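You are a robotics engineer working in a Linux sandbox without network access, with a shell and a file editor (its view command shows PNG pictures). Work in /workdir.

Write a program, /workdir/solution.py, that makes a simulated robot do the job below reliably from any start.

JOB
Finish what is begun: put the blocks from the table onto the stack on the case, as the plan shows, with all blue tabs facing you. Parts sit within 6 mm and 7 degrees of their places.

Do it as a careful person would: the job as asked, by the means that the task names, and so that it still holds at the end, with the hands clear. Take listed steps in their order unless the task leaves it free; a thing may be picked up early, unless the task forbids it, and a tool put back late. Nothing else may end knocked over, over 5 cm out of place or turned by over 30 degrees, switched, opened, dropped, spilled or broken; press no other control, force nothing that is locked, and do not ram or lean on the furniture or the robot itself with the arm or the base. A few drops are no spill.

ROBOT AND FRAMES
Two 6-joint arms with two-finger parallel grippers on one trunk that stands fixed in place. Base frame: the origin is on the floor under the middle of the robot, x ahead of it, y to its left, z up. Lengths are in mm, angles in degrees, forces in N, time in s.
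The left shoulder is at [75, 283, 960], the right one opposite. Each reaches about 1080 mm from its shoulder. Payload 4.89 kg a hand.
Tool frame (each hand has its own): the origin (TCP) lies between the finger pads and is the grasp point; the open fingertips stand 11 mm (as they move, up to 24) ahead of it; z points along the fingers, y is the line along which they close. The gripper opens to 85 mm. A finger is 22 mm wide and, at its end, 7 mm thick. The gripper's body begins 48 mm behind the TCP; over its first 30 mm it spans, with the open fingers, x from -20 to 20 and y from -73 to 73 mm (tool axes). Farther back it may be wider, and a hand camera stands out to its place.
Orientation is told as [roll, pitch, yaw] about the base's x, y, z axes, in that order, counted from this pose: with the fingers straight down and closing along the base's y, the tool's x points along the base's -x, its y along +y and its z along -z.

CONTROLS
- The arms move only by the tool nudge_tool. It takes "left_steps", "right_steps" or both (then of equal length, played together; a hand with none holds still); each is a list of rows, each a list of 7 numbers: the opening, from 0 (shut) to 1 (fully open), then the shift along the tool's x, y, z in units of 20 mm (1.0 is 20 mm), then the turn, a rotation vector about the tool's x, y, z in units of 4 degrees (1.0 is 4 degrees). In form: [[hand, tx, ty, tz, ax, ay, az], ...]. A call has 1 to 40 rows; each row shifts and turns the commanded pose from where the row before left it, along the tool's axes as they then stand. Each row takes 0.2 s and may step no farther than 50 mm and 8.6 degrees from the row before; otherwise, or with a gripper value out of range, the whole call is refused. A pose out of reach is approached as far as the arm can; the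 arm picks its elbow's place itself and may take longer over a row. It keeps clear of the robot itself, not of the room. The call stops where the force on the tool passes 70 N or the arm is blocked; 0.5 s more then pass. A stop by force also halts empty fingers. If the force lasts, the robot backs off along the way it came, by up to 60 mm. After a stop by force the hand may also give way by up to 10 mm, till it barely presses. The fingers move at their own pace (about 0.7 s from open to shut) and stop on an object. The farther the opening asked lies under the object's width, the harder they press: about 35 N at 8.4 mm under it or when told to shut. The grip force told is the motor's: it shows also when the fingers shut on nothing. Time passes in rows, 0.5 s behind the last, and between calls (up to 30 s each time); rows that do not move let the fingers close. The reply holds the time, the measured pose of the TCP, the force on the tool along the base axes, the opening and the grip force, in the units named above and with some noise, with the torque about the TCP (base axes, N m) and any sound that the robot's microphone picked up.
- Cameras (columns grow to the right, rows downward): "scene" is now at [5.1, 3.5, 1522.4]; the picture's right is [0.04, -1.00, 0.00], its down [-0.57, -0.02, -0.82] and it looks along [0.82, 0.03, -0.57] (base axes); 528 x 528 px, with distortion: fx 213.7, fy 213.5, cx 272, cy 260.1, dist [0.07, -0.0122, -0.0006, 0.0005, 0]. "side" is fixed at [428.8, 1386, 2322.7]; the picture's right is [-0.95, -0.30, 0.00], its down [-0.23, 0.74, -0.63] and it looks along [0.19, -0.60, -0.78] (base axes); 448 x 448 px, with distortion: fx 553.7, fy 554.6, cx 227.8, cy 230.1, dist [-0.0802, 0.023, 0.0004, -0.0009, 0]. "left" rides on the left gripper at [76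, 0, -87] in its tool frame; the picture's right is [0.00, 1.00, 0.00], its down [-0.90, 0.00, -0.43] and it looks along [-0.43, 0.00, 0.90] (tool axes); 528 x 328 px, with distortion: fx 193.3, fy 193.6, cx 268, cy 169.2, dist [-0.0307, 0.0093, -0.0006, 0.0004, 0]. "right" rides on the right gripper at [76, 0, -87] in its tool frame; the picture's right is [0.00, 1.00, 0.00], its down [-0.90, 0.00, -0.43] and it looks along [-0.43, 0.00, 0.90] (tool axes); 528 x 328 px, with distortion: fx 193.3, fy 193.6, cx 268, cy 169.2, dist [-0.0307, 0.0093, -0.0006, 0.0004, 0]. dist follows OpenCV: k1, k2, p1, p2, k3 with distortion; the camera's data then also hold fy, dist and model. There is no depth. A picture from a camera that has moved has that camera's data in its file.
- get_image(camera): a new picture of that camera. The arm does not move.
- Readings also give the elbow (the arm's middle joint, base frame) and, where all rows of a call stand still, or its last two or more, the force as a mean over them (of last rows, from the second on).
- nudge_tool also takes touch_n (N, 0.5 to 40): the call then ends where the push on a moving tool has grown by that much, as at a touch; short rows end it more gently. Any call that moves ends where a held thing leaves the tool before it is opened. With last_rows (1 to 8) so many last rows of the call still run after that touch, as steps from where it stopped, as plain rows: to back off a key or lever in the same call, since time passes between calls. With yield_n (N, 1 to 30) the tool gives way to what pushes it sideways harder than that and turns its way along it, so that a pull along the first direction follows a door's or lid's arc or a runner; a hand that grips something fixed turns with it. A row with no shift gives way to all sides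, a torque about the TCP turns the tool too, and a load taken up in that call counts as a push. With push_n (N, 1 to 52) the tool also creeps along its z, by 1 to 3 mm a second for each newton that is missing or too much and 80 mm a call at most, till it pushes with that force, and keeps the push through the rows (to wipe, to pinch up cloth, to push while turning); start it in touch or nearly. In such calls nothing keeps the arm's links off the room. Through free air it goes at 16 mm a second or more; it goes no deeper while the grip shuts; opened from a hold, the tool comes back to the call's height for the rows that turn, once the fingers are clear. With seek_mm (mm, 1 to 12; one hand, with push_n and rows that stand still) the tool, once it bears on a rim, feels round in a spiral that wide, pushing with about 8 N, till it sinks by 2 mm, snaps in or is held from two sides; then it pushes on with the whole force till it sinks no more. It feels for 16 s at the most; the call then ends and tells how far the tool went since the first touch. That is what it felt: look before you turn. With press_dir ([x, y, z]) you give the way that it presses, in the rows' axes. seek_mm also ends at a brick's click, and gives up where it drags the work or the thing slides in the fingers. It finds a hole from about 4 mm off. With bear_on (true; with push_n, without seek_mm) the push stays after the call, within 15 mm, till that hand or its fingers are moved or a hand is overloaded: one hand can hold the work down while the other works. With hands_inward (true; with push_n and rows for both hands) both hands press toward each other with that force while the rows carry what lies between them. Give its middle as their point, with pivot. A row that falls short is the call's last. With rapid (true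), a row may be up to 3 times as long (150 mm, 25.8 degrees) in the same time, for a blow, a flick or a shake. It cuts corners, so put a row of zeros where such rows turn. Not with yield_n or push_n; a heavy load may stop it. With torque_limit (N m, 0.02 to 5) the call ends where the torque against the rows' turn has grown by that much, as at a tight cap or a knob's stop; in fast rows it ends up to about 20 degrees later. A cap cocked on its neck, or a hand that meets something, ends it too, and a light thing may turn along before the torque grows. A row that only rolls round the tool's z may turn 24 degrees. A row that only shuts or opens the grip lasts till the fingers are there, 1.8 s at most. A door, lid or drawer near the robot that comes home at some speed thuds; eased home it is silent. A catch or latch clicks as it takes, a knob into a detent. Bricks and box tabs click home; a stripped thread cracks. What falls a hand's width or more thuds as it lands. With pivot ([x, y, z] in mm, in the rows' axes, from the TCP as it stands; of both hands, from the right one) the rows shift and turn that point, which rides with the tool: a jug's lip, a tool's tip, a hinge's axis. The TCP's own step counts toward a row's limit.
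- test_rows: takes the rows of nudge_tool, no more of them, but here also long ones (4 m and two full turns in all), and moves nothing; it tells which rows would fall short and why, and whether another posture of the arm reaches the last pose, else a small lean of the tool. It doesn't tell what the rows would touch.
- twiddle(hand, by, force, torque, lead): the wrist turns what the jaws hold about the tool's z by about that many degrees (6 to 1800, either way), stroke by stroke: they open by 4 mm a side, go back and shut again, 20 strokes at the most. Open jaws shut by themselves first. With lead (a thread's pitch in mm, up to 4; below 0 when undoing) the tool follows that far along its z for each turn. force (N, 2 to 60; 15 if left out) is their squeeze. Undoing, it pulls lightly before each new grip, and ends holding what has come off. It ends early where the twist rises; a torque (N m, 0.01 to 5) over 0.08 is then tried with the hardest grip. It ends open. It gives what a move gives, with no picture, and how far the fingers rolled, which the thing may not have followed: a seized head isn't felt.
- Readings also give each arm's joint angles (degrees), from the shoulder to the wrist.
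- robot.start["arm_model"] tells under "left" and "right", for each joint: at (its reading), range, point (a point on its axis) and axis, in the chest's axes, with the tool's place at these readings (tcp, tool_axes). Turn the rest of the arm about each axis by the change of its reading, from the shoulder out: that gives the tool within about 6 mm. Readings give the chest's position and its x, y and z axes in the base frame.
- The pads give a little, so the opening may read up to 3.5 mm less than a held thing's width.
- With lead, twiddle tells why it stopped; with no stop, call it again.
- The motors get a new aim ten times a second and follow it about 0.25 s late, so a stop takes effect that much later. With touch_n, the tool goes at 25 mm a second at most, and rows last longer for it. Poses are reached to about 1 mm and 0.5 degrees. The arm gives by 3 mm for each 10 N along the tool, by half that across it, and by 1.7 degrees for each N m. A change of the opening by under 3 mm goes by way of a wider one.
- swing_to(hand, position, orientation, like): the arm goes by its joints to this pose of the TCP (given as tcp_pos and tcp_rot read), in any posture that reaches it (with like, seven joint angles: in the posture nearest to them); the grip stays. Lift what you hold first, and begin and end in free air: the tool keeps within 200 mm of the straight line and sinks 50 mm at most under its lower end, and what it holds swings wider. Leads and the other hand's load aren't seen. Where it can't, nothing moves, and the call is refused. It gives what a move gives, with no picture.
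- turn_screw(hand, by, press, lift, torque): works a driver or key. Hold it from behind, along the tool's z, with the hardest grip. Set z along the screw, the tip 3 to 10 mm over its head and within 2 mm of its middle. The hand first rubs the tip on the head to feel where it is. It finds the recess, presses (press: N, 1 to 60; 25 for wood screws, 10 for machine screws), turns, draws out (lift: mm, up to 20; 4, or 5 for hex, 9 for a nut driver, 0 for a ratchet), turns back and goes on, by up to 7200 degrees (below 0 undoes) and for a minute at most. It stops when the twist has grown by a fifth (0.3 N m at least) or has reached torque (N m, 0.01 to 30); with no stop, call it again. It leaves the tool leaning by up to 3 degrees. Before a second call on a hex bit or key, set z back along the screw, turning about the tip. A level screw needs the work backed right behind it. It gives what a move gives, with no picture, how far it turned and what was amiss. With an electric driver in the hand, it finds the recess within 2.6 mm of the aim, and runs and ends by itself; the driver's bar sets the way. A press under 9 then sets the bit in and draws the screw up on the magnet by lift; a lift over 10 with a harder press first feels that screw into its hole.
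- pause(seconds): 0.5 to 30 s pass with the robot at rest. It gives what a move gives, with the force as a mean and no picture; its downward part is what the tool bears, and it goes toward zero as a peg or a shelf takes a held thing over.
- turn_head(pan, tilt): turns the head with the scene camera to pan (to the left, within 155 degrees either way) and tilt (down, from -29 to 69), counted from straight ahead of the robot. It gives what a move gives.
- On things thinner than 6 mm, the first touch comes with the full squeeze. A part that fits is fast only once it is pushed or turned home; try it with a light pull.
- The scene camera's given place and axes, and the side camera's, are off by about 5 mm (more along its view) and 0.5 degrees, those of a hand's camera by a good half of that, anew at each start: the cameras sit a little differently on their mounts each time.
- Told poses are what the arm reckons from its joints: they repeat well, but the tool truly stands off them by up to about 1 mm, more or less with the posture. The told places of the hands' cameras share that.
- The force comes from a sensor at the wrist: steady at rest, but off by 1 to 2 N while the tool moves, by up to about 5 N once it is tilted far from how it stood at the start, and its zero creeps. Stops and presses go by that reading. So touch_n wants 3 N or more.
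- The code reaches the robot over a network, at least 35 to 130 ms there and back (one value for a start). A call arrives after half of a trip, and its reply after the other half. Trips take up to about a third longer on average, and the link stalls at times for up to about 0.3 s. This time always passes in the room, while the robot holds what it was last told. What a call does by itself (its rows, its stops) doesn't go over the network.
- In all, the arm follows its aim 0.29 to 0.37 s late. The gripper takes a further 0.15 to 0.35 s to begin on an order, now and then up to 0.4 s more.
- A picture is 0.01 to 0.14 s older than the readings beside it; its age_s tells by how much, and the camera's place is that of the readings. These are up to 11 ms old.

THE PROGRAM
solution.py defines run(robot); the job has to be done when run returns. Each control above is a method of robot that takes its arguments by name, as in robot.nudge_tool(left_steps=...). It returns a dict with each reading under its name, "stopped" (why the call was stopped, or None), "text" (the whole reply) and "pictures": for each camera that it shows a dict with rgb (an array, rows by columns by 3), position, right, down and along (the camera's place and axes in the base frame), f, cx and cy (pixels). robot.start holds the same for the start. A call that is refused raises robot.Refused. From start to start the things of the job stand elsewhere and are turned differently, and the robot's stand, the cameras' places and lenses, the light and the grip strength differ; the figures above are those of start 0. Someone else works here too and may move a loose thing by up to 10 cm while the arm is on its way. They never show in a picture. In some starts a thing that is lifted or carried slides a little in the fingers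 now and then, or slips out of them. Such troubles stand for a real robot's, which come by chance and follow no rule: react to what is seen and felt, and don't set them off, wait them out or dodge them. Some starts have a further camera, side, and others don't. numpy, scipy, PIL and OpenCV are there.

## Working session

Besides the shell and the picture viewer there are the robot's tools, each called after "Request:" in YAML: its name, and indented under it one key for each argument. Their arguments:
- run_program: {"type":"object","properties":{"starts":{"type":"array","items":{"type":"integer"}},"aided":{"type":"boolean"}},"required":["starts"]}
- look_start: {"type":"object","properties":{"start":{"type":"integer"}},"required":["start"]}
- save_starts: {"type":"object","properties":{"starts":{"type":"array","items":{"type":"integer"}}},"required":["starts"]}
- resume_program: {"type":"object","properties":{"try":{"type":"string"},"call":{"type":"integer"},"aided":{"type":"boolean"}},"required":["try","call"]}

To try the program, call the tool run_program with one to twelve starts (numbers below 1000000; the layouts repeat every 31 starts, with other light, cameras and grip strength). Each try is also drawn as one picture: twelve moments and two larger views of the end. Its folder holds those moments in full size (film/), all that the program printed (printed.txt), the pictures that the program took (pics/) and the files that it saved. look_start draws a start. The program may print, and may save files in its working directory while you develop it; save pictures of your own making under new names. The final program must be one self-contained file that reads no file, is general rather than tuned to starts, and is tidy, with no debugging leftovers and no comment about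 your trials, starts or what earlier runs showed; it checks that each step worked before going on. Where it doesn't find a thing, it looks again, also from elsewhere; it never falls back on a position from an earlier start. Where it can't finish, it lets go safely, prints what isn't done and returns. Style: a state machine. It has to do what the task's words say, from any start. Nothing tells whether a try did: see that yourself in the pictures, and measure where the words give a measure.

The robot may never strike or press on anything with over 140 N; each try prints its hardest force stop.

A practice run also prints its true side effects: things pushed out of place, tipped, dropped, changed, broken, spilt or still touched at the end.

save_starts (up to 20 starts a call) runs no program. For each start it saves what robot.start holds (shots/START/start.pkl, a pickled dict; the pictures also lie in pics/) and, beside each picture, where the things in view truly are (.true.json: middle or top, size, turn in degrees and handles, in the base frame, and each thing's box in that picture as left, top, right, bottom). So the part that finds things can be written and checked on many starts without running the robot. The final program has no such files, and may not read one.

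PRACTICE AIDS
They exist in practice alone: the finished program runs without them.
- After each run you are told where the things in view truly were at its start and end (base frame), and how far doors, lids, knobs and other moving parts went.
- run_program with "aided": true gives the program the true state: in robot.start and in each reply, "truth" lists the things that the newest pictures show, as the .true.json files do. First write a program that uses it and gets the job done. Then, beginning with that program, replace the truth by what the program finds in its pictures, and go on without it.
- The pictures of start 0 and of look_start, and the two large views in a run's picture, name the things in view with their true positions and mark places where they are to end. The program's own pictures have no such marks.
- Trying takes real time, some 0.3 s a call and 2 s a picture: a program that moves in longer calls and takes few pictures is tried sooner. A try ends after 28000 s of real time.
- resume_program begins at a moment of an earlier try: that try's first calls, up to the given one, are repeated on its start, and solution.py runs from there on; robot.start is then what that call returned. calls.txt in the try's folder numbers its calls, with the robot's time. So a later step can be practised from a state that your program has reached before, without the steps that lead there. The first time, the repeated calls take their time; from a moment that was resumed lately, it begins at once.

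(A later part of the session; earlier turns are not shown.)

```bash
cd /workdir; cat > dev/v2.py <<'E'
import pickle, cv2, numpy as np, json, os
np.set_printoptions(precision=2,suppress=True,linewidth=200)
for i in range(40):
    if not os.path.exists(f'shots/{i}/start.pkl'): continue
    s=pickle.load(open(f'shots/{i}/start.pkl','rb'))
    p=s['pictures']['scene'];l=s['pictures']['left']
    print(i,p['position'],p['along'],p['f'],p['rgb'].shape[:2],s.get('head pan, tilt'),'| L',l['f'],l['rgb'].shape[:2],l['model'],np.array(l['position'])-s['left_tcp_pos'],l['along'],s['chest position'], 'side' in s['pictures'])
E
python3 dev/v2.py
```

```text
0 [   5.1    3.5 1522.4] [ 0.82  0.03 -0.57] 213.7 (528, 528) [2.2, 34.6] | L 193.3 (328, 528) radial [-76.1  -0.4  87.1] [ 0.43  0.   -0.9 ] [-0.0, 0.1, 960.2] True
1 [   1.6    3.1 1513.8] [ 0.76  0.03 -0.64] 236.9 (528, 528) [2.1, 40.2] | L 193.3 (328, 528) radial [-77.   -0.3  87.7] [ 0.43  0.   -0.9 ] [-0.1, 0.0, 959.9] False
2 [ 151.1  726.6 2273.4] [ 0.38 -0.44 -0.82] 712.5 (528, 528) None | L 193.3 (328, 528) radial [-77.4   0.   87.3] [ 0.43  0.   -0.9 ] [0.1, -0.0, 960.0] False
3 [-534.2 1701.7 2043.4] [ 0.56 -0.68 -0.48] 712.5 (528, 528) None | L 193.3 (328, 528) radial [-75.9   0.6  87.3] [ 0.43 -0.   -0.9 ] [-0.0, 0.1, 959.9] True
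4 [ 444.2  934.4 1740.9] [ 0.32 -0.66 -0.67] 712.5 (528, 528) None | L 193.3 (328, 528) radial [-76.   -0.5  87. ] [ 0.43 -0.   -0.9 ] [0.2, 0.1, 959.9] True
5 [  -2.5    6.6 1506.4] [ 0.7   0.06 -0.71] 188.7 (528, 528) [4.5, 45.1] | L 193.3 (328, 528) radial [-77.1  -0.1  87.1] [ 0.43  0.   -0.9 ] [0.4, 0.0, 960.1] False
6 [ -45.9  848.9 2305.6] [ 0.45 -0.4  -0.8 ] 712.5 (528, 528) None | L 193.3 (328, 528) radial [-76.3  -0.7  87.2] [ 0.43 -0.   -0.9 ] [0.0, -0.0, 960.0] False
7 [ -94.9  786.  2140.1] [ 0.53 -0.44 -0.73] 712.5 (528, 528) None | L 193.3 (328, 528) radial [-76.8   0.9  87.1] [ 0.43 -0.   -0.9 ] [0.1, 0.0, 960.0] False
8 [  -2.9    2.3 1505.5] [ 0.7   0.02 -0.72] 233.1 (528, 528) [1.5, 45.7] | L 193.3 (328, 528) radial [-77.   -0.3  86.7] [ 0.43 -0.   -0.9 ] [-0.1, -0.1, 960.0] False
9 [  -8.2    3.3 1495. ] [ 0.61  0.03 -0.79] 217.2 (528, 528) [2.5, 52.4] | L 193.3 (328, 528) radial [-76.2  -0.8  87.3] [ 0.43  0.   -0.9 ] [0.0, -0.1, 959.9] False
10 [-1044.7  1567.4  2083.9] [ 0.71 -0.54 -0.45] 712.5 (528, 528) None | L 193.3 (328, 528) radial [-75.4   0.1  87.2] [ 0.43 -0.   -0.9 ] [-0.2, 0.1, 960.1] True
11 [  -4.7    6.9 1502.9] [ 0.67  0.06 -0.74] 259.0 (528, 528) [4.9, 47.5] | L 193.3 (328, 528) radial [-76.2   1.1  87.4] [ 0.43 -0.   -0.9 ] [-0.0, -0.2, 960.0] False
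12 [  -6.    -8.  1501.2] [ 0.66 -0.07 -0.75] 242.3 (528, 528) [-5.7, 48.8] | L 193.3 (328, 528) radial [-75.7  -0.2  87. ] [ 0.43 -0.   -0.9 ] [0.0, 0.0, 959.9] False
13 [   5.1   15.3 1525.8] [ 0.83  0.14 -0.54] 188.4 (528, 528) [9.5, 32.5] | L 193.3 (328, 528) radial [-77.   -0.1  87. ] [ 0.43 -0.   -0.9 ] [-0.1, 0.0, 960.1] False
14 [  -1.7   12.9 1509.1] [ 0.72  0.11 -0.69] 235.3 (528, 528) [8.7, 43.3] | L 193.3 (328, 528) radial [-76.4   0.9  87.2] [ 0.43 -0.   -0.9 ] [0.1, 0.0, 959.8] True
15 [  -2.3   11.8 1507.8] [ 0.71  0.1  -0.7 ] 264.6 (528, 528) [8.0, 44.2] | L 193.3 (328, 528) radial [-75.9   0.5  87.1] [ 0.43  0.   -0.9 ] [-0.0, 0.1, 960.1] False
16 [-777.1 1650.9 1732. ] [ 0.67 -0.64 -0.37] 712.5 (528, 528) None | L 193.3 (328, 528) radial [-76.5  -0.4  87.1] [ 0.43 -0.   -0.9 ] [0.1, 0.0, 960.0] True
17 [ -40.1 1310.1 1612.4] [ 0.51 -0.74 -0.44] 712.5 (528, 528) None | L 193.3 (328, 528) radial [-76.4   0.4  87.4] [ 0.43  0.   -0.9 ] [0.1, 0.0, 959.9] True
18 [   4.    -3.4 1519.4] [ 0.8  -0.03 -0.59] 257.1 (528, 528) [-2.2, 36.5] | L 193.3 (328, 528) radial [-76.9   0.4  87.3] [ 0.43  0.   -0.9 ] [-0.0, -0.1, 959.9] True
19 [-131.8 1605.3 2141.7] [ 0.45 -0.69 -0.57] 712.5 (528, 528) None | L 193.3 (328, 528) radial [-75.6   0.1  87.1] [ 0.43 -0.   -0.9 ] [0.1, 0.1, 959.9] False
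20 [   3.4   19.8 1523.6] [ 0.81  0.18 -0.56] 205.4 (528, 528) [12.5, 33.9] | L 193.3 (328, 528) radial [-76.3   1.   87.2] [ 0.43  0.   -0.9 ] [-0.0, 0.1, 960.0] True
21 [-907.3 1769.5 1725.7] [ 0.7  -0.63 -0.34] 712.5 (528, 528) None | L 193.3 (328, 528) radial [-77.   -0.5  87.4] [ 0.43 -0.   -0.9 ] [-0.0, -0.1, 960.2] True
22 [-543.5  767.2 2167.2] [ 0.67 -0.37 -0.64] 712.5 (528, 528) None | L 193.3 (328, 528) radial [-76.9   0.2  87.3] [ 0.43 -0.   -0.9 ] [0.0, 0.1, 960.0] False
23 [-206.3  879.5 2340. ] [ 0.51 -0.37 -0.77] 712.5 (528, 528) None | L 193.3 (328, 528) radial [-76.1  -0.6  87.3] [ 0.43  0.   -0.9 ] [0.1, -0.1, 959.8] False
24 [  -5.8   12.3 1502.1] [ 0.66  0.1  -0.74] 233.2 (528, 528) [8.7, 48.1] | L 193.3 (328, 528) radial [-75.6  -0.1  87.2] [ 0.43 -0.   -0.9 ] [0.1, -0.0, 960.1] True
25 [  82.8  914.5 2278.3] [ 0.39 -0.44 -0.81] 712.5 (528, 528) None | L 193.3 (328, 528) radial [-77.4   0.1  86.9] [ 0.43 -0.   -0.9 ] [0.2, 0.1, 960.0] True
26 [-1213.2  1993.4  1913.6] [ 0.69 -0.64 -0.34] 712.5 (528, 528) None | L 193.3 (328, 528) radial [-75.8   0.3  87.4] [ 0.43 -0.   -0.9 ] [0.3, -0.0, 960.0] True
27 [   4.6    9.5 1522.3] [ 0.82  0.09 -0.57] 225.1 (528, 528) [6.0, 34.7] | L 193.3 (328, 528) radial [-75.3  -0.1  87.5] [ 0.43  0.   -0.9 ] [-0.0, -0.0, 960.2] True
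28 [   2.5    3.9 1515.7] [ 0.78  0.03 -0.63] 239.9 (528, 528) [2.6, 38.9] | L 193.3 (328, 528) radial [-75.6   1.   87.5] [ 0.43 -0.   -0.9 ] [0.0, 0.0, 960.0] False
29 [-470.8 1351.3 1619.5] [ 0.66 -0.65 -0.38] 712.5 (528, 528) None | L 193.3 (328, 528) radial [-76.6   0.5  87. ] [ 0.43  0.   -0.9 ] [0.1, 0.0, 960.0] True
30 [   3.    -8.8 1517.8] [ 0.79 -0.08 -0.61] 250.4 (528, 528) [-5.7, 37.5] | L 193.3 (328, 528) radial [-77.1  -0.5  86.8] [ 0.43 -0.   -0.9 ] [0.1, -0.1, 959.9] False
31 [-865.2 1377.1 1947.3] [ 0.74 -0.49 -0.46] 712.5 (528, 528) None | L 193.3 (328, 528) radial [-76.5   0.7  87. ] [ 0.43 -0.   -0.9 ] [0.1, -0.0, 960.0] True
32 [  -3.1    1.8 1505. ] [ 0.69  0.01 -0.72] 218.3 (528, 528) [1.2, 46.0] | L 193.3 (328, 528) radial [-75.5  -0.4  87.3] [ 0.43  0.   -0.9 ] [-0.1, 0.1, 960.0] True
33 [ -67.6 1226.4 1643. ] [ 0.52 -0.73 -0.45] 712.5 (528, 528) None | L 193.3 (328, 528) radial [-76.9  -0.2  87.3] [ 0.43 -0.   -0.9 ] [-0.0, -0.1, 960.1] True
34 [  -9.4   -1.4 1495.8] [ 0.61 -0.01 -0.79] 250.1 (528, 528) [-1.1, 52.6] | L 193.3 (328, 528) radial [-76.2   0.3  86.9] [ 0.43 -0.   -0.9 ] [-0.0, 0.1, 960.1] False
35 [-471.9 2687.  2295.8] [ 0.4  -0.81 -0.43] 712.5 (528, 528) None | L 193.3 (328, 528) radial [-76.6  -0.6  87.1] [ 0.43 -0.   -0.9 ] [-0.0, -0.0, 960.1] True
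36 [   5.4    3.3 1523.3] [ 0.83  0.03 -0.56] 210.0 (528, 528) [2.0, 34.1] | L 193.3 (328, 528) radial [-76.9  -0.2  87.2] [ 0.43 -0.   -0.9 ] [0.1, -0.1, 959.9] True
37 [   5.7    4.4 1524.4] [ 0.83  0.04 -0.55] 225.8 (528, 528) [2.7, 33.4] | L 193.3 (328, 528) radial [-76.6   0.8  87.2] [ 0.43 -0.   -0.9 ] [-0.1, 0.1, 959.9] False
38 [   5.3   -3.2 1523. ] [ 0.83 -0.03 -0.56] 199.8 (528, 528) [-2.0, 34.2] | L 193.3 (328, 528) radial [-76.1   0.7  87.2] [ 0.43 -0.   -0.9 ] [0.0, -0.2, 960.1] False
39 [ 195.7  833.7 2329.9] [ 0.36 -0.42 -0.83] 712.5 (528, 528) None | L 193.3 (328, 528) radial [-75.6   0.   87.4] [ 0.43  0.   -0.9 ] [-0.1, 0.0, 960.0] True
```

```bash
cd /workdir; cat > dev/v3.py <<'E'
import pickle, cv2, numpy as np, json
ims=[]
for i in [4,17,29,33]:
    s=pickle.load(open(f'shots/{i}/start.pkl','rb'))
    im=s['pictures']['scene']['rgb']
    ims.append(cv2.resize(im,None,fx=1.7,fy=1.7,interpolation=cv2.INTER_CUBIC))
g=np.vstack([np.hstack(ims[r*2:r*2+2]) for r in range(2)])
cv2.imwrite('view/a.png',g[...,::-1])
for i in range(20,34):
    th={}
    for c in ['scene','left','right','side']:
        try: t=json.load(open(f'shots/{i}/pics/000_{c}.true.json'))
        except: continue
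        for x in t['things']: th[(x['name'],tuple(x['centre']))]=x
    print(i,end=' ')
    for x in th.values():
        if x['tilt']!=90 or x['name'][0]=='s': print(x['name'][:3],*[int(a) for a in x['centre']],int(x['yaw']),end='; ')
    print()
E
python3 dev/v3.py
```

```text
20 squ 843 -63 857 -90; zig 740 309 765 -86; zig 945 312 765 -109; t-s 743 450 765 -106; l-s 902 491 765 -119; t-s 834 -281 765 -89; l-s 1041 -239 765 -73; str 1001 -364 765 171; sma 843 50 780 -90; 
21 squ 793 -63 857 -90; zig 738 324 765 37; zig 899 384 765 -32; t-s 680 580 765 155; l-s 914 544 765 177; t-s 821 -286 765 -14; l-s 1035 -247 765 130; str 649 -138 765 -88; sma 793 50 780 -90; 
22 squ 793 -213 857 -90; zig 755 181 765 111; zig 940 182 765 42; t-s 739 326 765 96; l-s 933 388 765 -46; t-s 872 -346 765 -89; l-s 769 -473 765 -105; str 1032 -423 765 -117; 
23 squ 793 -63 857 -90; zig 743 350 765 -93; zig 879 344 765 -103; t-s 720 516 765 -55; l-s 889 478 765 -84; t-s 1008 -178 765 -108; l-s 909 -347 765 124; str 691 -237 765 103; sma 793 50 780 -90; 
24 squ 793 -113 857 -90; zig 671 247 765 -87; zig 880 284 765 -8; t-s 720 418 765 -45; l-s 869 452 765 131; t-s 732 -290 765 161; l-s 911 -413 765 -88; str 634 -187 765 -91; sma 793 0 780 -90; 
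25 squ 793 -113 857 -90; zig 733 335 765 -86; zig 885 326 765 57; t-s 703 482 765 174; l-s 839 509 765 138; t-s 869 -281 765 -146; l-s 968 -465 765 -120; str 769 -366 765 -92; 
26 squ 843 -163 857 -90; zig 761 247 765 -90; zig 883 239 765 7; t-s 757 382 765 -125; l-s 924 423 765 -89; t-s 1083 -192 765 141; l-s 946 -384 765 123; str 781 -428 765 68; sma 843 -50 780 -90; 
27 squ 843 -63 857 -90; zig 688 320 765 -129; zig 845 333 765 109; t-s 719 531 765 13; l-s 896 523 765 94; t-s 805 -314 765 -10; l-s 988 -242 765 -52; str 710 -257 765 -86; 
28 squ 793 -113 857 -90; zig 668 276 765 -85; zig 910 285 765 -77; t-s 731 403 765 18; l-s 905 467 765 177; t-s 911 -299 765 -77; l-s 936 -441 765 -110; str 767 -297 765 121; sma 793 0 780 -90; 
29 squ 843 -163 857 -90; zig 781 265 765 -85; zig 944 218 765 -108; t-s 739 411 765 125; l-s 872 494 765 177; t-s 1034 -498 765 -68; l-s 791 -519 765 -17; str 941 -308 765 151; sma 843 -50 780 -90; 
30 squ 793 -213 857 -90; zig 798 165 765 -81; zig 930 191 765 169; t-s 711 287 765 -95; l-s 922 397 765 78; t-s 705 -424 765 61; l-s 853 -412 765 85; str 637 -246 765 -93; sma 793 -100 780 -90; 
31 squ 793 -13 857 -90; zig 834 654 765 75; zig 872 361 765 -180; t-s 677 437 765 -26; l-s 829 490 765 -92; t-s 780 -245 765 161; l-s 1013 -28 765 -40; str 659 -208 765 63; sma 793 100 780 -90; 
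32 squ 793 -63 857 -90; zig 725 307 765 -83; zig 932 301 765 -81; t-s 746 480 765 54; l-s 933 499 765 -77; t-s 813 -221 765 167; l-s 991 -237 765 -178; str 683 -350 765 50; sma 793 50 780 -90; 
33 squ 793 -313 857 -90; zig 885 113 765 64; zig 753 318 765 27; t-s 740 163 765 -168; l-s 919 280 765 117; t-s 849 -549 765 -120; l-s 1037 -366 765 75; str 669 -538 765 87; sma 793 -200 780 -90; 
```

View /workdir/view/a.png

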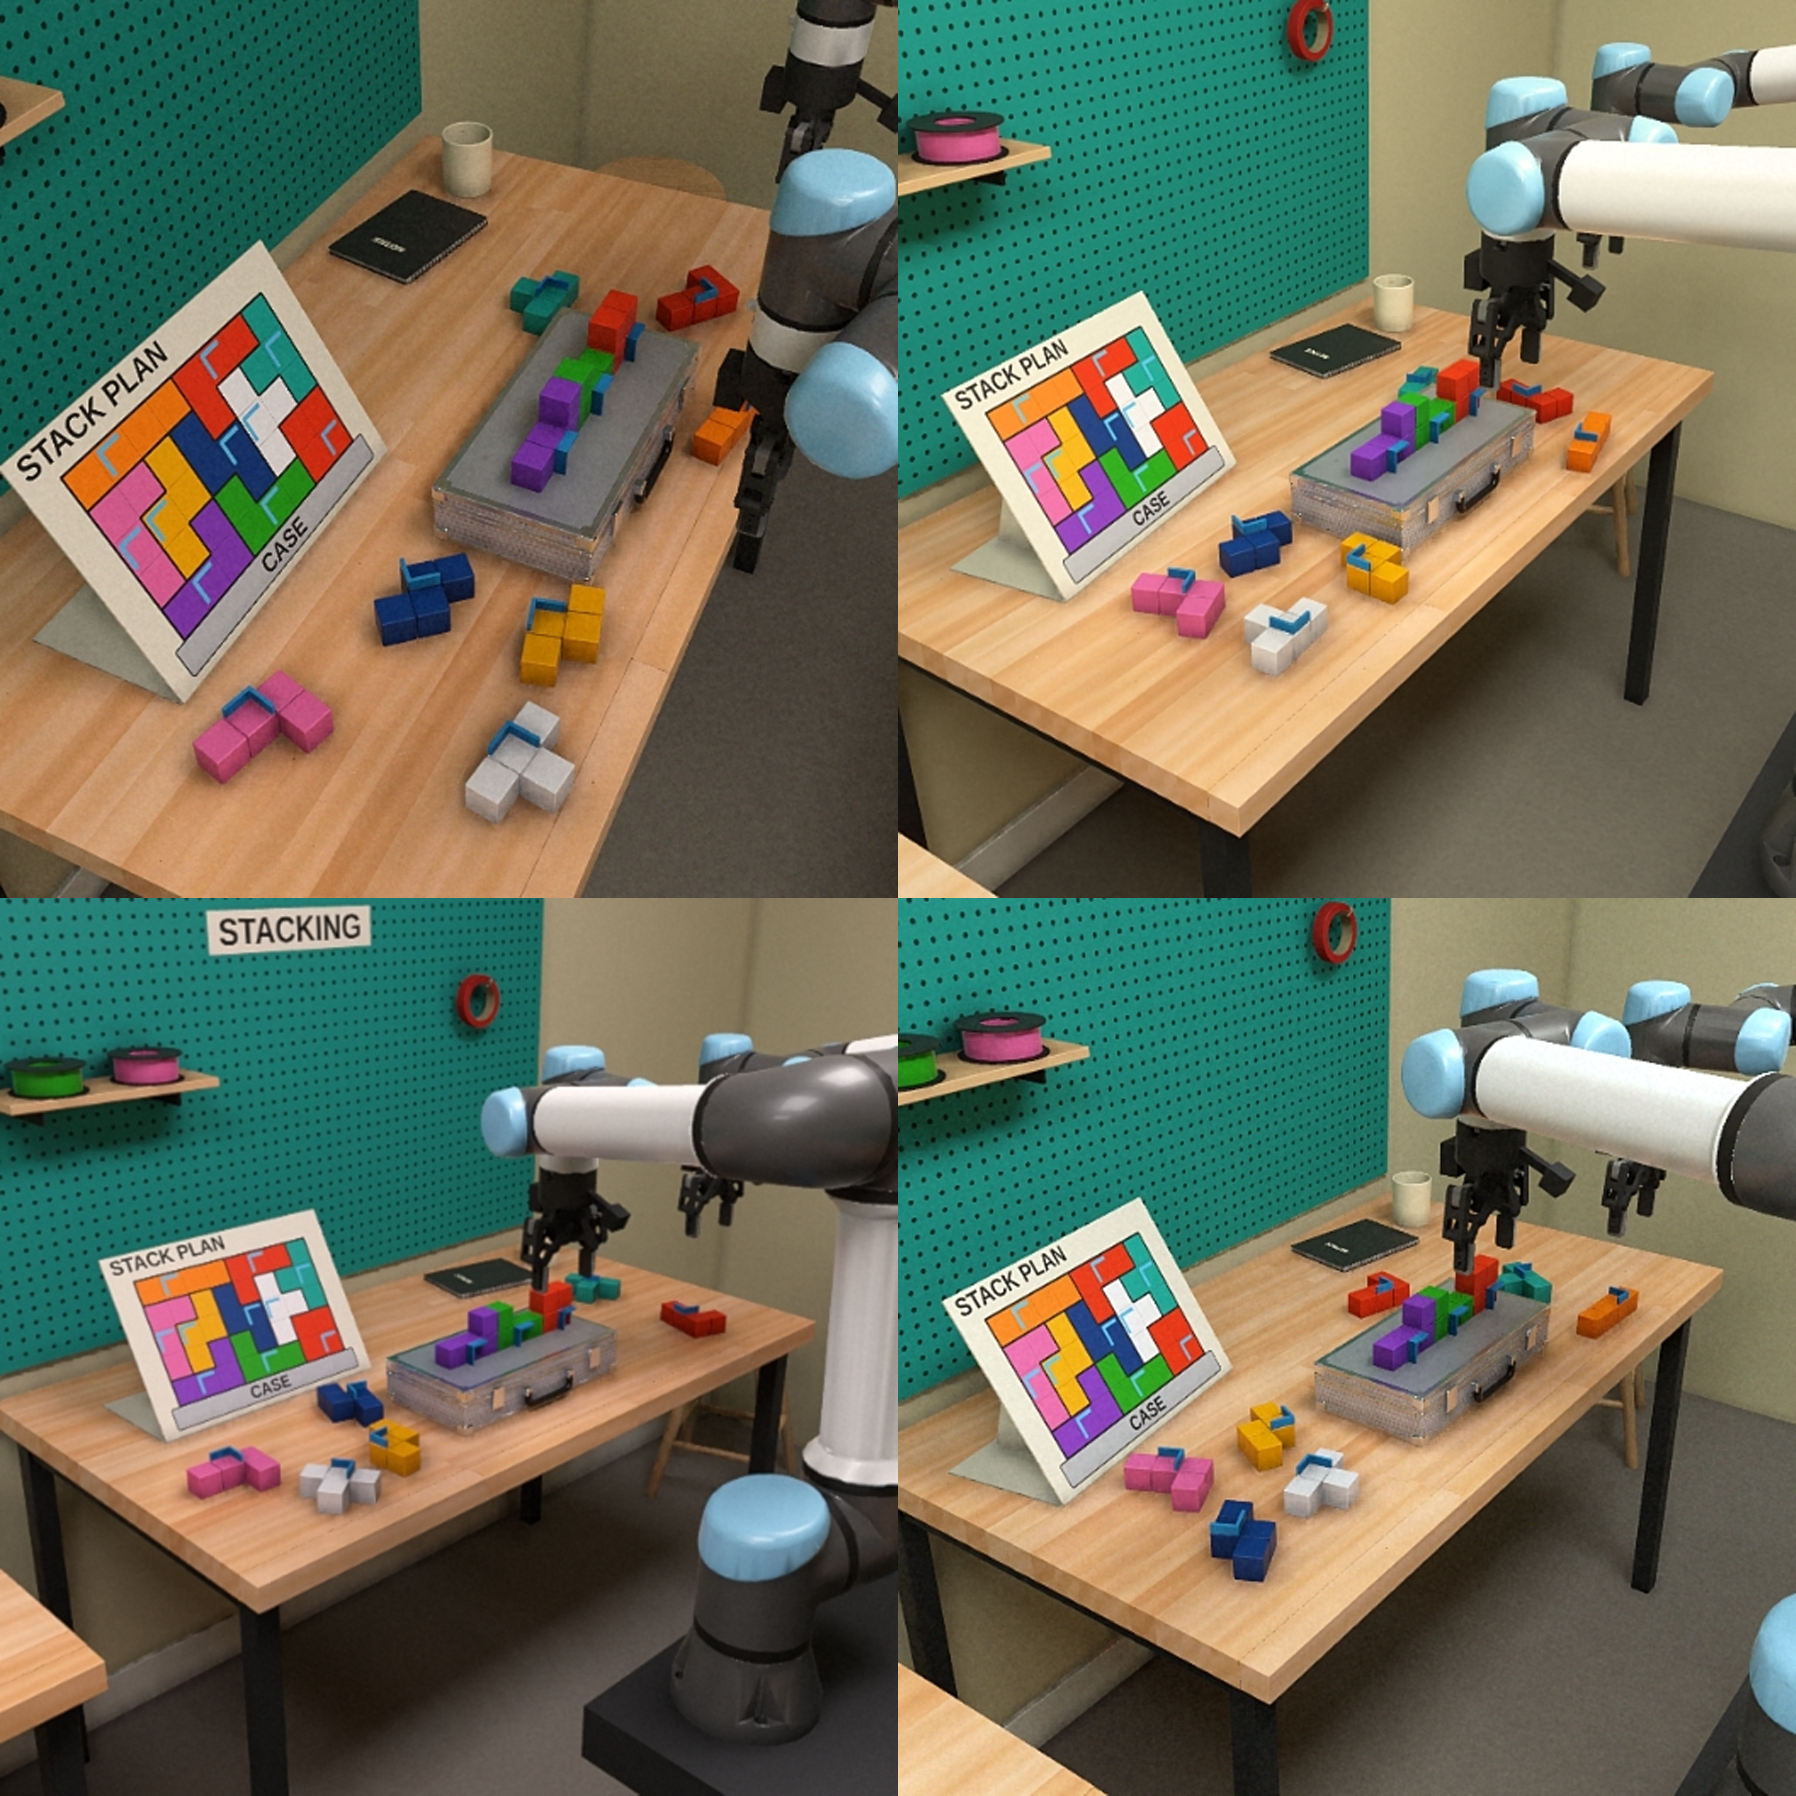

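```bash
cd /workdir; cat > dev/base0.py <<'E'
import numpy as np, pickle
from scipy.spatial.transform import Rotation as Rot
DOWN=np.diag([-1.,1,-1])
def pose(r,h):
    return Rot.from_euler('xyz',r[h+'_tcp_rot'],degrees=True).as_matrix()@DOWN, np.array(r[h+'_tcp_pos'],float)
def ori(roll,pitch,yaw): return Rot.from_euler('xyz',[roll,pitch,yaw],degrees=True).as_matrix()@DOWN
class B:
    def __init__(s,robot):
        s.robot=robot; s.r=robot.start; s.open={'left':1.,'right':1.}; s.log=[]
    def rows(s,h,R1,p1,mm=30,deg=6,opening=None):
        R0,p0=pose(s.r,h); p1=np.array(p1,float)
        rv=Rot.from_matrix(R0.T@R1).as_rotvec(degrees=True)
        n=max(1,int(np.ceil(max(np.linalg.norm(p1-p0)/mm,np.linalg.norm(rv)/deg))))
        if opening is not None: s.open[h]=opening
        out=[];R=R0
        for i in range(n):
            out.append([s.open[h]]+list(R.T@(p1-p0)/n/20)+list(rv/n/4))
            R=R@Rot.from_rotvec(rv/n,degrees=True).as_matrix()
        return out
    def go(s,h,R1,p1,mm=30,deg=6,opening=None,**kw):
        rows=s.rows(h,R1,p1,mm,deg,opening)
        for i in range(0,len(rows),40):
            s.r=s.robot.nudge_tool(**{h+'_steps':rows[i:i+40]},**kw)
            if s.r['stopped']: break
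        R,p=pose(s.r,h)
        print(h,'t',s.r['t'],'err',np.round(p-p1,1),np.round(Rot.from_matrix(R@R1.T).as_rotvec(degrees=True),2),'q',s.r[h+'_joint angles'],'F',s.r[h+'_contact_force'],'T',s.r[h+'_torque'],'o',s.r[h+'_opening'],s.r[h+'_gripper_force'],s.r['stopped'],list(s.r.get('pictures',{})))
    def pic(s,h,tag=''):
        s.r=r=s.robot.get_image(camera=h)
        s.log.append((h,tag,dict(r)))
        return r
    def save(s): pickle.dump(s.log,open('log.pkl','wb'))
E
cat dev/base0.py > solution.py; cat >> solution.py <<'E'
def run(robot):
    b=B(robot)
    print(robot.start['truth'])
    h='left'
    b.go(h,ori(0,0,0),[677,437,950]); r=b.pic(h); print(r.keys(), r['text'])
    b.go(h,ori(0,0,0),[677,437,850],opening=0.3); b.pic(h); print(b.r['text'])
    b.go(h,ori(0,0,-90),[677,437,830]); b.pic(h)
    b.go(h,ori(0,0,0),[677,437,810],opening=0); b.pic(h)
    b.go(h,ori(0,0,90),[677,437,830]); b.pic(h)
    b.go(h,ori(0,0,0),[650,300,1000]);
    b.go(h,ori(0,25,0),[700,350,1100]); b.pic(h)
    b.go(h,ori(0,-40,0),[850,350,1000]); b.pic(h); b.pic('side')
    b.go(h,ori(0,-90,0),[700,200,1000]);
    R=np.array([[0,0,1],[1,0,0],[0,1,0.]])
    b.go(h,R,[700,150,950]); b.pic(h); b.pic('side'); b.pic('scene')
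    b.go(h,R,[750,150,930]); b.pic(h)
    for k in range(3):
        b.r=robot.nudge_tool(left_steps=[[0,0,0,0,0,0,0]]); print(b.r['left_tcp_pos'],b.r['left_tcp_rot'],b.r['t'])
    for k in range(4):
        b.r=robot.nudge_tool(left_steps=[[0,0.015,0,0,0,0,0]]); print(b.r['left_tcp_pos'],b.r['left_tcp_rot'],b.r['t'])
    print(b.r['text'])
    print(robot.test_rows(right_steps=b.rows('right',ori(0,0,0),[1013,-28,800],mm=50)))
    b.save()
E
```

```text
(no output)
```

Request:
run_program:
  starts: [0]
  aided: true

```text
start 0: the program crashed; ended at 2 s after 2 calls; force stops 0; side effects: none; picture: runs/004_start0/film.png
truly, at the start (base frame, mm): square block middle [793.0, -13.0, 857.0], turned -90.0 degrees; l-shaped block middle [794.0, 81.0, 857.0], turned -90.0 degrees; l-shaped block middle [794.0, 193.0, 857.0], turned -90.0 degrees; zigzag block middle [834.0, 654.0, 765.0], turned 75.0 degrees; zigzag block middle [872.0, 361.0, 765.0], turned -180.0 degrees; t-shaped block middle [677.0, 437.0, 765.0], turned -26.0 degrees; l-shaped block middle [829.0, 490.0, 765.0], turned -92.0 degrees; t-shaped block middle [780.0, -245.0, 765.0], turned 161.0 degrees; l-shaped block middle [1013.0, -28.0, 765.0], turned -40.0 degrees; straight block middle [659.0, -208.0, 765.0], turned 63.0 degrees; small aluminium case middle [793.0, 100.0, 780.0], turned -90.0 degrees
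truly, at the end (base frame, mm): square block middle [793.0, -13.0, 857.0], turned -90.0 degrees; l-shaped block middle [794.0, 81.0, 857.0], turned -90.0 degrees; l-shaped block middle [794.0, 193.0, 857.0], turned -90.0 degrees; zigzag block middle [834.0, 654.0, 765.0], turned 75.0 degrees; zigzag block middle [872.0, 361.0, 765.0], turned -180.0 degrees; t-shaped block middle [677.0, 437.0, 765.0], turned -26.0 degrees; l-shaped block middle [829.0, 490.0, 765.0], turned -92.0 degrees; t-shaped block middle [780.0, -245.0, 765.0], turned 161.0 degrees; l-shaped block middle [1013.0, -28.0, 765.0], turned -40.0 degrees; straight block middle [659.0, -208.0, 765.0], turned 63.0 degrees; small aluminium case middle [793.0, 100.0, 780.0], turned -90.0 degrees
ame': 'l-shaped block', 'centre': [794.0, 81.0, 857.0], 'size': [112.0, 74.0, 50.0], 'yaw': -90.0, 'tilt': 90, 'foot_top_z': [820.0, 894.0]}, {'name': 'l-shaped block', 'centre': [794.0, 193.0, 857.0], 'size': [112.0, 74.0, 50.0], 'yaw': -90.0, 'tilt': 90, 'foot_top_z': [820.0, 894.0]}, {'name': 'zigzag block', 'centre': [834.0, 654.0, 765.0], 'size': [74.0, 112.0, 50.0], 'yaw': 75.0, 'tilt': 0, 'foot_top_z': [740.0, 790.0]}, {'name': 'zigzag block', 'centre': [872.0, 361.0, 765.0], 'size': [74.0, 112.0, 50.0], 'yaw': -180.0, 'tilt': 0, 'foot_top_z': [740.0, 790.0]}, {'name': 't-shaped block', 'centre': [677.0, 437.0, 765.0], 'size': [74.0, 112.0, 50.0], 'yaw': -26.0, 'tilt': 0, 'foot_top_z': [740.0, 790.0]}, {'name': 'l-shaped block', 'centre': [829.0, 490.0, 765.0], 'size': [74.0, 112.0, 50.0], 'yaw': -92.0, 'tilt': 0, 'foot_top_z': [740.0, 790.0]}, {'name': 't-shaped block', 'centre': [780.0, -245.0, 765.0], 'size': [74.0, 112.0, 50.0], 'yaw': 161.0, 'tilt': 0, 'foot_top_z': [740.0, 790.0]}, {'name': 'l-shaped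 block', 'centre': [1013.0, -28.0, 765.0], 'size': [112.0, 74.0, 50.0], 'yaw': -40.0, 'tilt': 0, 'foot_top_z': [740.0, 790.0]}, {'name': 'straight block', 'centre': [659.0, -208.0, 765.0], 'size': [149.0, 37.0, 50.0], 'yaw': 63.0, 'tilt': 0, 'foot_top_z': [740.0, 790.0]}, {'name': 'small aluminium case', 'centre': [793.0, 100.0, 780.0], 'size': [380.0, 204.0, 80.0], 'yaw': -90.0, 'tilt': 0, 'foot_top_z': [740.0, 820.0]}]
left t 2.2 err [-0.8  0.1 -0.3] [-0.1  0.2 -0.1] q [-14.2, 20.3, 0.0, 94.8, 114.9, 90.0, -14.3] F [0.3, -0.2, -0.4] T [0.02, 0.02, 0.01] o 85.1 0.0 None []
dict_keys(['stopped', 'text', 'taken', 'truth', 'pictures']) taken
Traceback (most recent call last):
  File "solution.py", line 37, in run
    b.go(h,ori(0,0,0),[677,437,850],opening=0.3); b.pic(h); print(b.r['text'])
    ~~~~^^^^^^^^^^^^^^^^^^^^^^^^^^^^^^^^^^^^^^^^
  File "solution.py", line 21, in go
    rows=s.rows(h,R1,p1,mm,deg,opening)
  File "solution.py", line 11, in rows
    R0,p0=pose(s.r,h); p1=np.array(p1,float)
          ~~~~^^^^^^^
  File "solution.py", line 5, in pose
    return Rot.from_euler('xyz',r[h+'_tcp_rot'],degrees=True).as_matrix()@DOWN, np.array(r[h+'_tcp_pos'],float)
                                ~^^^^^^^^^^^^^^
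KeyError: 'left_tcp_rot'
```

```bash
cd /workdir; python3 - <<'E'
for f in ['dev/base0.py','solution.py']:
    s=open(f).read()
    s=s.replace("s.r=r=s.robot.get_image(camera=h)","r=s.robot.get_image(camera=h)").replace("s.log.append((h,tag,dict(r)))","s.log.append((h,tag,{**dict(s.r),**dict(r)}))").replace("    print(robot.start['truth'])\n","")
    open(f,'w').write(s)
E
```

```text
(no output)
```

Request:
run_program:
  starts: [0]
  aided: true

```text
start 0: the program ran to its end; ended at 39 s after 31 calls; force stops 0; side effects: none; picture: runs/005_start0/film.png
truly, at the start (base frame, mm): square block middle [793.0, -13.0, 857.0], turned -90.0 degrees; l-shaped block middle [794.0, 81.0, 857.0], turned -90.0 degrees; l-shaped block middle [794.0, 193.0, 857.0], turned -90.0 degrees; zigzag block middle [834.0, 654.0, 765.0], turned 75.0 degrees; zigzag block middle [872.0, 361.0, 765.0], turned -180.0 degrees; t-shaped block middle [677.0, 437.0, 765.0], turned -26.0 degrees; l-shaped block middle [829.0, 490.0, 765.0], turned -92.0 degrees; t-shaped block middle [780.0, -245.0, 765.0], turned 161.0 degrees; l-shaped block middle [1013.0, -28.0, 765.0], turned -40.0 degrees; straight block middle [659.0, -208.0, 765.0], turned 63.0 degrees; small aluminium case middle [793.0, 100.0, 780.0], turned -90.0 degrees
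truly, at the end (base frame, mm): square block middle [793.0, -13.0, 857.0], turned -90.0 degrees; l-shaped block middle [794.0, 81.0, 857.0], turned -90.0 degrees; l-shaped block middle [794.0, 193.0, 857.0], turned -90.0 degrees; zigzag block middle [834.0, 654.0, 765.0], turned 75.0 degrees; zigzag block middle [872.0, 361.0, 765.0], turned -180.0 degrees; t-shaped block middle [677.0, 437.0, 765.0], turned -26.0 degrees; l-shaped block middle [829.0, 490.0, 765.0], turned -92.0 degrees; t-shaped block middle [780.0, -245.0, 765.0], turned 161.0 degrees; l-shaped block middle [1013.0, -28.0, 765.0], turned -40.0 degrees; straight block middle [659.0, -208.0, 765.0], turned 63.0 degrees; small aluminium case middle [793.0, 100.0, 780.0], turned -90.0 degrees
193.8]
right_tcp_pos: [548.6, -115.2, 1038.9]
right_tcp_rot: [0.0, 0.0, -0.1]
right_contact_force: [0.4, 0.0, -0.8]
right_torque: [-0.01, 0.05, 0.0]
right_opening: 85.1
right_gripper_force: 0.1
right_joint angles: [18.5, 10.8, 0.0, 93.4, 104.3, 90.0, 18.6]
right_elbow: [134.0, -388.1, 1376.7]
left joints allow a turn about the tool's z of: [80.0, -260.0]
chest position: [-0.0, 0.1, 960.2]
chest axes: [[1.0, 0.0, 0.0], [0.0, 1.0, 0.0], [0.0, 0.0, 1.0]]
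head pan, tilt: [2.2, 34.6]
{'stopped': None, 'text': 'right hand would fall short: row 9, 10, 11 (row 9: joint 3 at its end (1 is at the shoulder); short by 36.0 mm and 0.0 degrees; no clear posture reaches the last pose from here)', 'right hand would fall short': 'row 9, 10, 11 (row 9: joint 3 at its end (1 is at the shoulder); short by 36.0 mm and 0.0 degrees; no clear posture reaches the last pose from here)', 'truth': [{'name': 'square block', 'centre': [793.0, -13.0, 857.0], 'size': [74.0, 74.0, 50.0], 'yaw': -90.0, 'tilt': 90, 'foot_top_z': [820.0, 894.0]}, {'name': 'l-shaped block', 'centre': [794.0, 81.0, 857.0], 'size': [112.0, 74.0, 50.0], 'yaw': -90.0, 'tilt': 90, 'foot_top_z': [820.0, 894.0]}, {'name': 'l-shaped block', 'centre': [794.0, 193.0, 857.0], 'size': [112.0, 74.0, 50.0], 'yaw': -90.0, 'tilt': 90, 'foot_top_z': [820.0, 894.0]}, {'name': 'zigzag block', 'centre': [834.0, 654.0, 765.0], 'size': [74.0, 112.0, 50.0], 'yaw': 75.0, 'tilt': 0, 'foot_top_z': [740.0, 790.0]}, {'name': 'zigzag block', 'centre': [872.0, 361.0, 765.0], 'size': [74.0, 112.0, 50.0], 'yaw': -180.0, 'tilt': 0, 'foot_top_z': [740.0, 790.0]}, {'name': 't-shaped block', 'centre': [677.0, 437.0, 765.0], 'size': [74.0, 112.0, 50.0], 'yaw': -26.0, 'tilt': 0, 'foot_top_z': [740.0, 790.0]}, {'name': 'l-shaped block', 'centre': [829.0, 490.0, 765.0], 'size': [74.0, 112.0, 50.0], 'yaw': -92.0, 'tilt': 0, 'foot_top_z': [740.0, 790.0]}, {'name': 't-shaped block', 'centre': [780.0, -245.0, 765.0], 'size': [74.0, 112.0, 50.0], 'yaw': 161.0, 'tilt': 0, 'foot_top_z': [740.0, 790.0]}, {'name': 'l-shaped block', 'centre': [1013.0, -28.0, 765.0], 'size': [112.0, 74.0, 50.0], 'yaw': -40.0, 'tilt': 0, 'foot_top_z': [740.0, 790.0]}, {'name': 'straight block', 'centre': [659.0, -208.0, 765.0], 'size': [149.0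, 37.0, 50.0], 'yaw': 63.0, 'tilt': 0, 'foot_top_z': [740.0, 790.0]}, {'name': 'small aluminium case', 'centre': [793.0, 100.0, 780.0], 'size': [380.0, 204.0, 80.0], 'yaw': -90.0, 'tilt': 0, 'foot_top_z': [740.0, 820.0]}], 'pictures': {}}
```

```bash
cd /workdir; ls runs/005_start0 runs/005_start0/pics; head -32 runs/005_start0/printed.txt | cut -c1-260; cat > dev/mont.py <<'E'
import sys,pickle,cv2,numpy as np
def montage(ims,cols,scale,out='view/a.png'):
    ims=[cv2.resize(i,None,fx=scale,fy=scale,interpolation=cv2.INTER_CUBIC) if scale!=1 else i for i in ims]
    H=max(i.shape[0] for i in ims);W=max(i.shape[1] for i in ims)
    rows=-(-len(ims)//cols); g=np.zeros((rows*H,cols*W,3),np.uint8)
    for k,i in enumerate(ims): g[k//cols*H:k//cols*H+i.shape[0],k%cols*W:k%cols*W+i.shape[1]]=i
    cv2.imwrite(out,g[...,::-1])
if __name__=='__main__':
    montage([cv2.imread(f)[...,::-1] for f in sys.argv[3:]],int(sys.argv[1]),float(sys.argv[2]))
E
python3 dev/mont.py 3 1.25 runs/005_start0/pics/0*[1-9]_left.png runs/005_start0/pics/0[1-9]0_left.png
```

```text
runs/005_start0:
calls.txt
film
film.png
log.pkl
pics
printed.txt
solution.py

runs/005_start0/pics:
000_left.json
000_left.png
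000_right.json
000_right.png
000_scene.json
000_scene.png
000_side.json
000_side.png
002_left.json
002_left.png
004_left.json
004_left.png
007_left.json
007_left.png
009_left.json
009_left.png
012_left.json
012_left.png
016_left.json
016_left.png
018_left.json
018_left.png
019_side.json
019_side.png
023_left.json
023_left.png
024_side.json
024_side.png
025_scene.json
025_scene.png
027_left.json
027_left.png
left t 2.1 err [-0.2  0.  -0.1] [-0.1  0.2 -0.1] q [-14.1, 20.4, 0.0, 94.7, 114.9, 90.0, -14.2] F [-0.1, 0.2, -0.2] T [-0.03, -0.03, 0.01] o 85.1 0.0 None []
dict_keys(['stopped', 'text', 'taken', 'truth', 'pictures']) taken
left t 3.8 err [0.5 0.8 0.2] [-0.1 -0.1 -0.1] q [-14.2, 27.5, 0.0, 101.2, 128.8, 89.9, -14.3] F [0.3, 0.3, 0.8] T [-0.05, 0.02, 0.01] o 26.0 0.1 None []
t: 3.8
left_tcp_pos: [677.5, 437.8, 850.2]
left_tcp_rot: [-0.1, -0.1, -0.1]
left_contact_force: [0.3, 0.3, 0.8]
left_torque: [-0.05, 0.02, 0.01]
left_opening: 26.0
left_gripper_force: 0.1
left_joint angles: [-14.2, 27.5, 0.0, 101.2, 128.8, 89.9, -14.3]
left_elbow: [252.0, 460.9, 1337.1]
right_tcp_pos: [548.6, -115.3, 1039.0]
right_tcp_rot: [0.0, 0.0, -0.1]
right_contact_force: [0.3, 0.1, -0.3]
right_torque: [-0.01, 0.04, -0.01]
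right_opening: 85.1
right_gripper_force: 0.0
right_joint angles: [18.5, 10.8, 0.0, 93.5, 104.3, 90.0, 18.6]
right_elbow: [132.9, -387.9, 1377.1]
left joints allow a turn about the tool's z of: [160.0, -190.0]
chest position: [-0.0, 0.1, 960.2]
chest axes: [[1.0, 0.0, 0.0], [0.0, 1.0, 0.0], [0.0, 0.0, 1.0]]
head pan, tilt: [2.2, 34.6]
left t 7.5 err [-0.6 -0.2  0.4] [0.2 0.  0.4] q [-14.0, 29.2, 0.0, 102.1, 131.3, 90.2, -103.6] F [0.0, 0.5, 0.1] T [-0.07, -0.01, 0.01] o 26.0 0.1 None []
left t 11.4 err [-0.2 -0.5 -0.6] [ 0.1 -0.  -0.3] q [-14.0, 31.2, 0.0, 102.8, 134.0, 90.1, -14.3] F [-0.4, -0.1, 0.3] T [0.01, -0.06, 0.0] o 0.0 27.4 None []
left t 15.4 err [ 0.  -0.6  0.5] [-0.1 -0.1  0.1] q [-14.1, 29.2, 0.0, 102.1, 131.4, 89.8, 76.0] F [-0.5, 0.2, -0.3] T [-0.01, -0.08, 0.0] o 0.0 27.0 None []
left t 19.4 err [-0.8  0.2 -0.7] [ 0.2 -0.2  0. ] q [-1.3, 15.7, 0.0, 93.4, 109.2, 90.2, -1.4] F [-0.4, 0.6, 0.3] T [-0.09, -0.07, -0.01] o 0.0 27.6 None []
left t 21.2 err [0.8 0.2 0.5] [ 0.09  0.1  -0.14] q [-4.9, 37.2, 0.0, 43.5, 55.7, 92.2, -4.5] F [1.1, 0.8, -0.1] T [-0.11, 0.18, 0.02] o 0.0 27.1 None []
left t 24.2 err [-0.3 -0.2 -0.2] [-0.15 -0.   -0.03] q [-5.8, 30.1, 0.0, 91.6, 161.6, 86.2, -4.4] F [-1.8, 0.3, -0.1] T [-0.05, -0.26, -0.01] o 0.0 27.3 None []
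left t 26.9 err [-0.3 -0.1  0.1] [-0.3  -0.01 -0.1 ] q [11.7, 43.9, 0.0, 115.3, 249.1, 101.6, 0.3] F [-2.0, 0.6, -0.4] T [-0.02, -0.15, -0.12] o 0.0 27.0 None []
left t 30.8 err [ 0.  -0.3 -0.7] [ 0.3 -0.1  0.1] q [18.0, 52.3, 0.0, 108.9, 251.3, 108.1, -90.3] F [-2.1, 1.3, -0.1] T [-0.02, -0.09, -0.21] o 0.0 26.7 None [][ WARN:0@0.058] global loadsave.cpp:275 findDecoder imread_('runs/005_start0/pics/0[1-9]0_left.png'): can't open/read file: check file path/integrity
Traceback (most recent call last):
  File "/workdir/dev/mont.py", line 9, in <module>
    montage([cv2.imread(f)[...,::-1] for f in sys.argv[3:]],int(sys.argv[1]),float(sys.argv[2]))
             ~~~~~~~~~~~~~^^^^^^^^^^
TypeError: 'NoneType' object is not subscriptable
```

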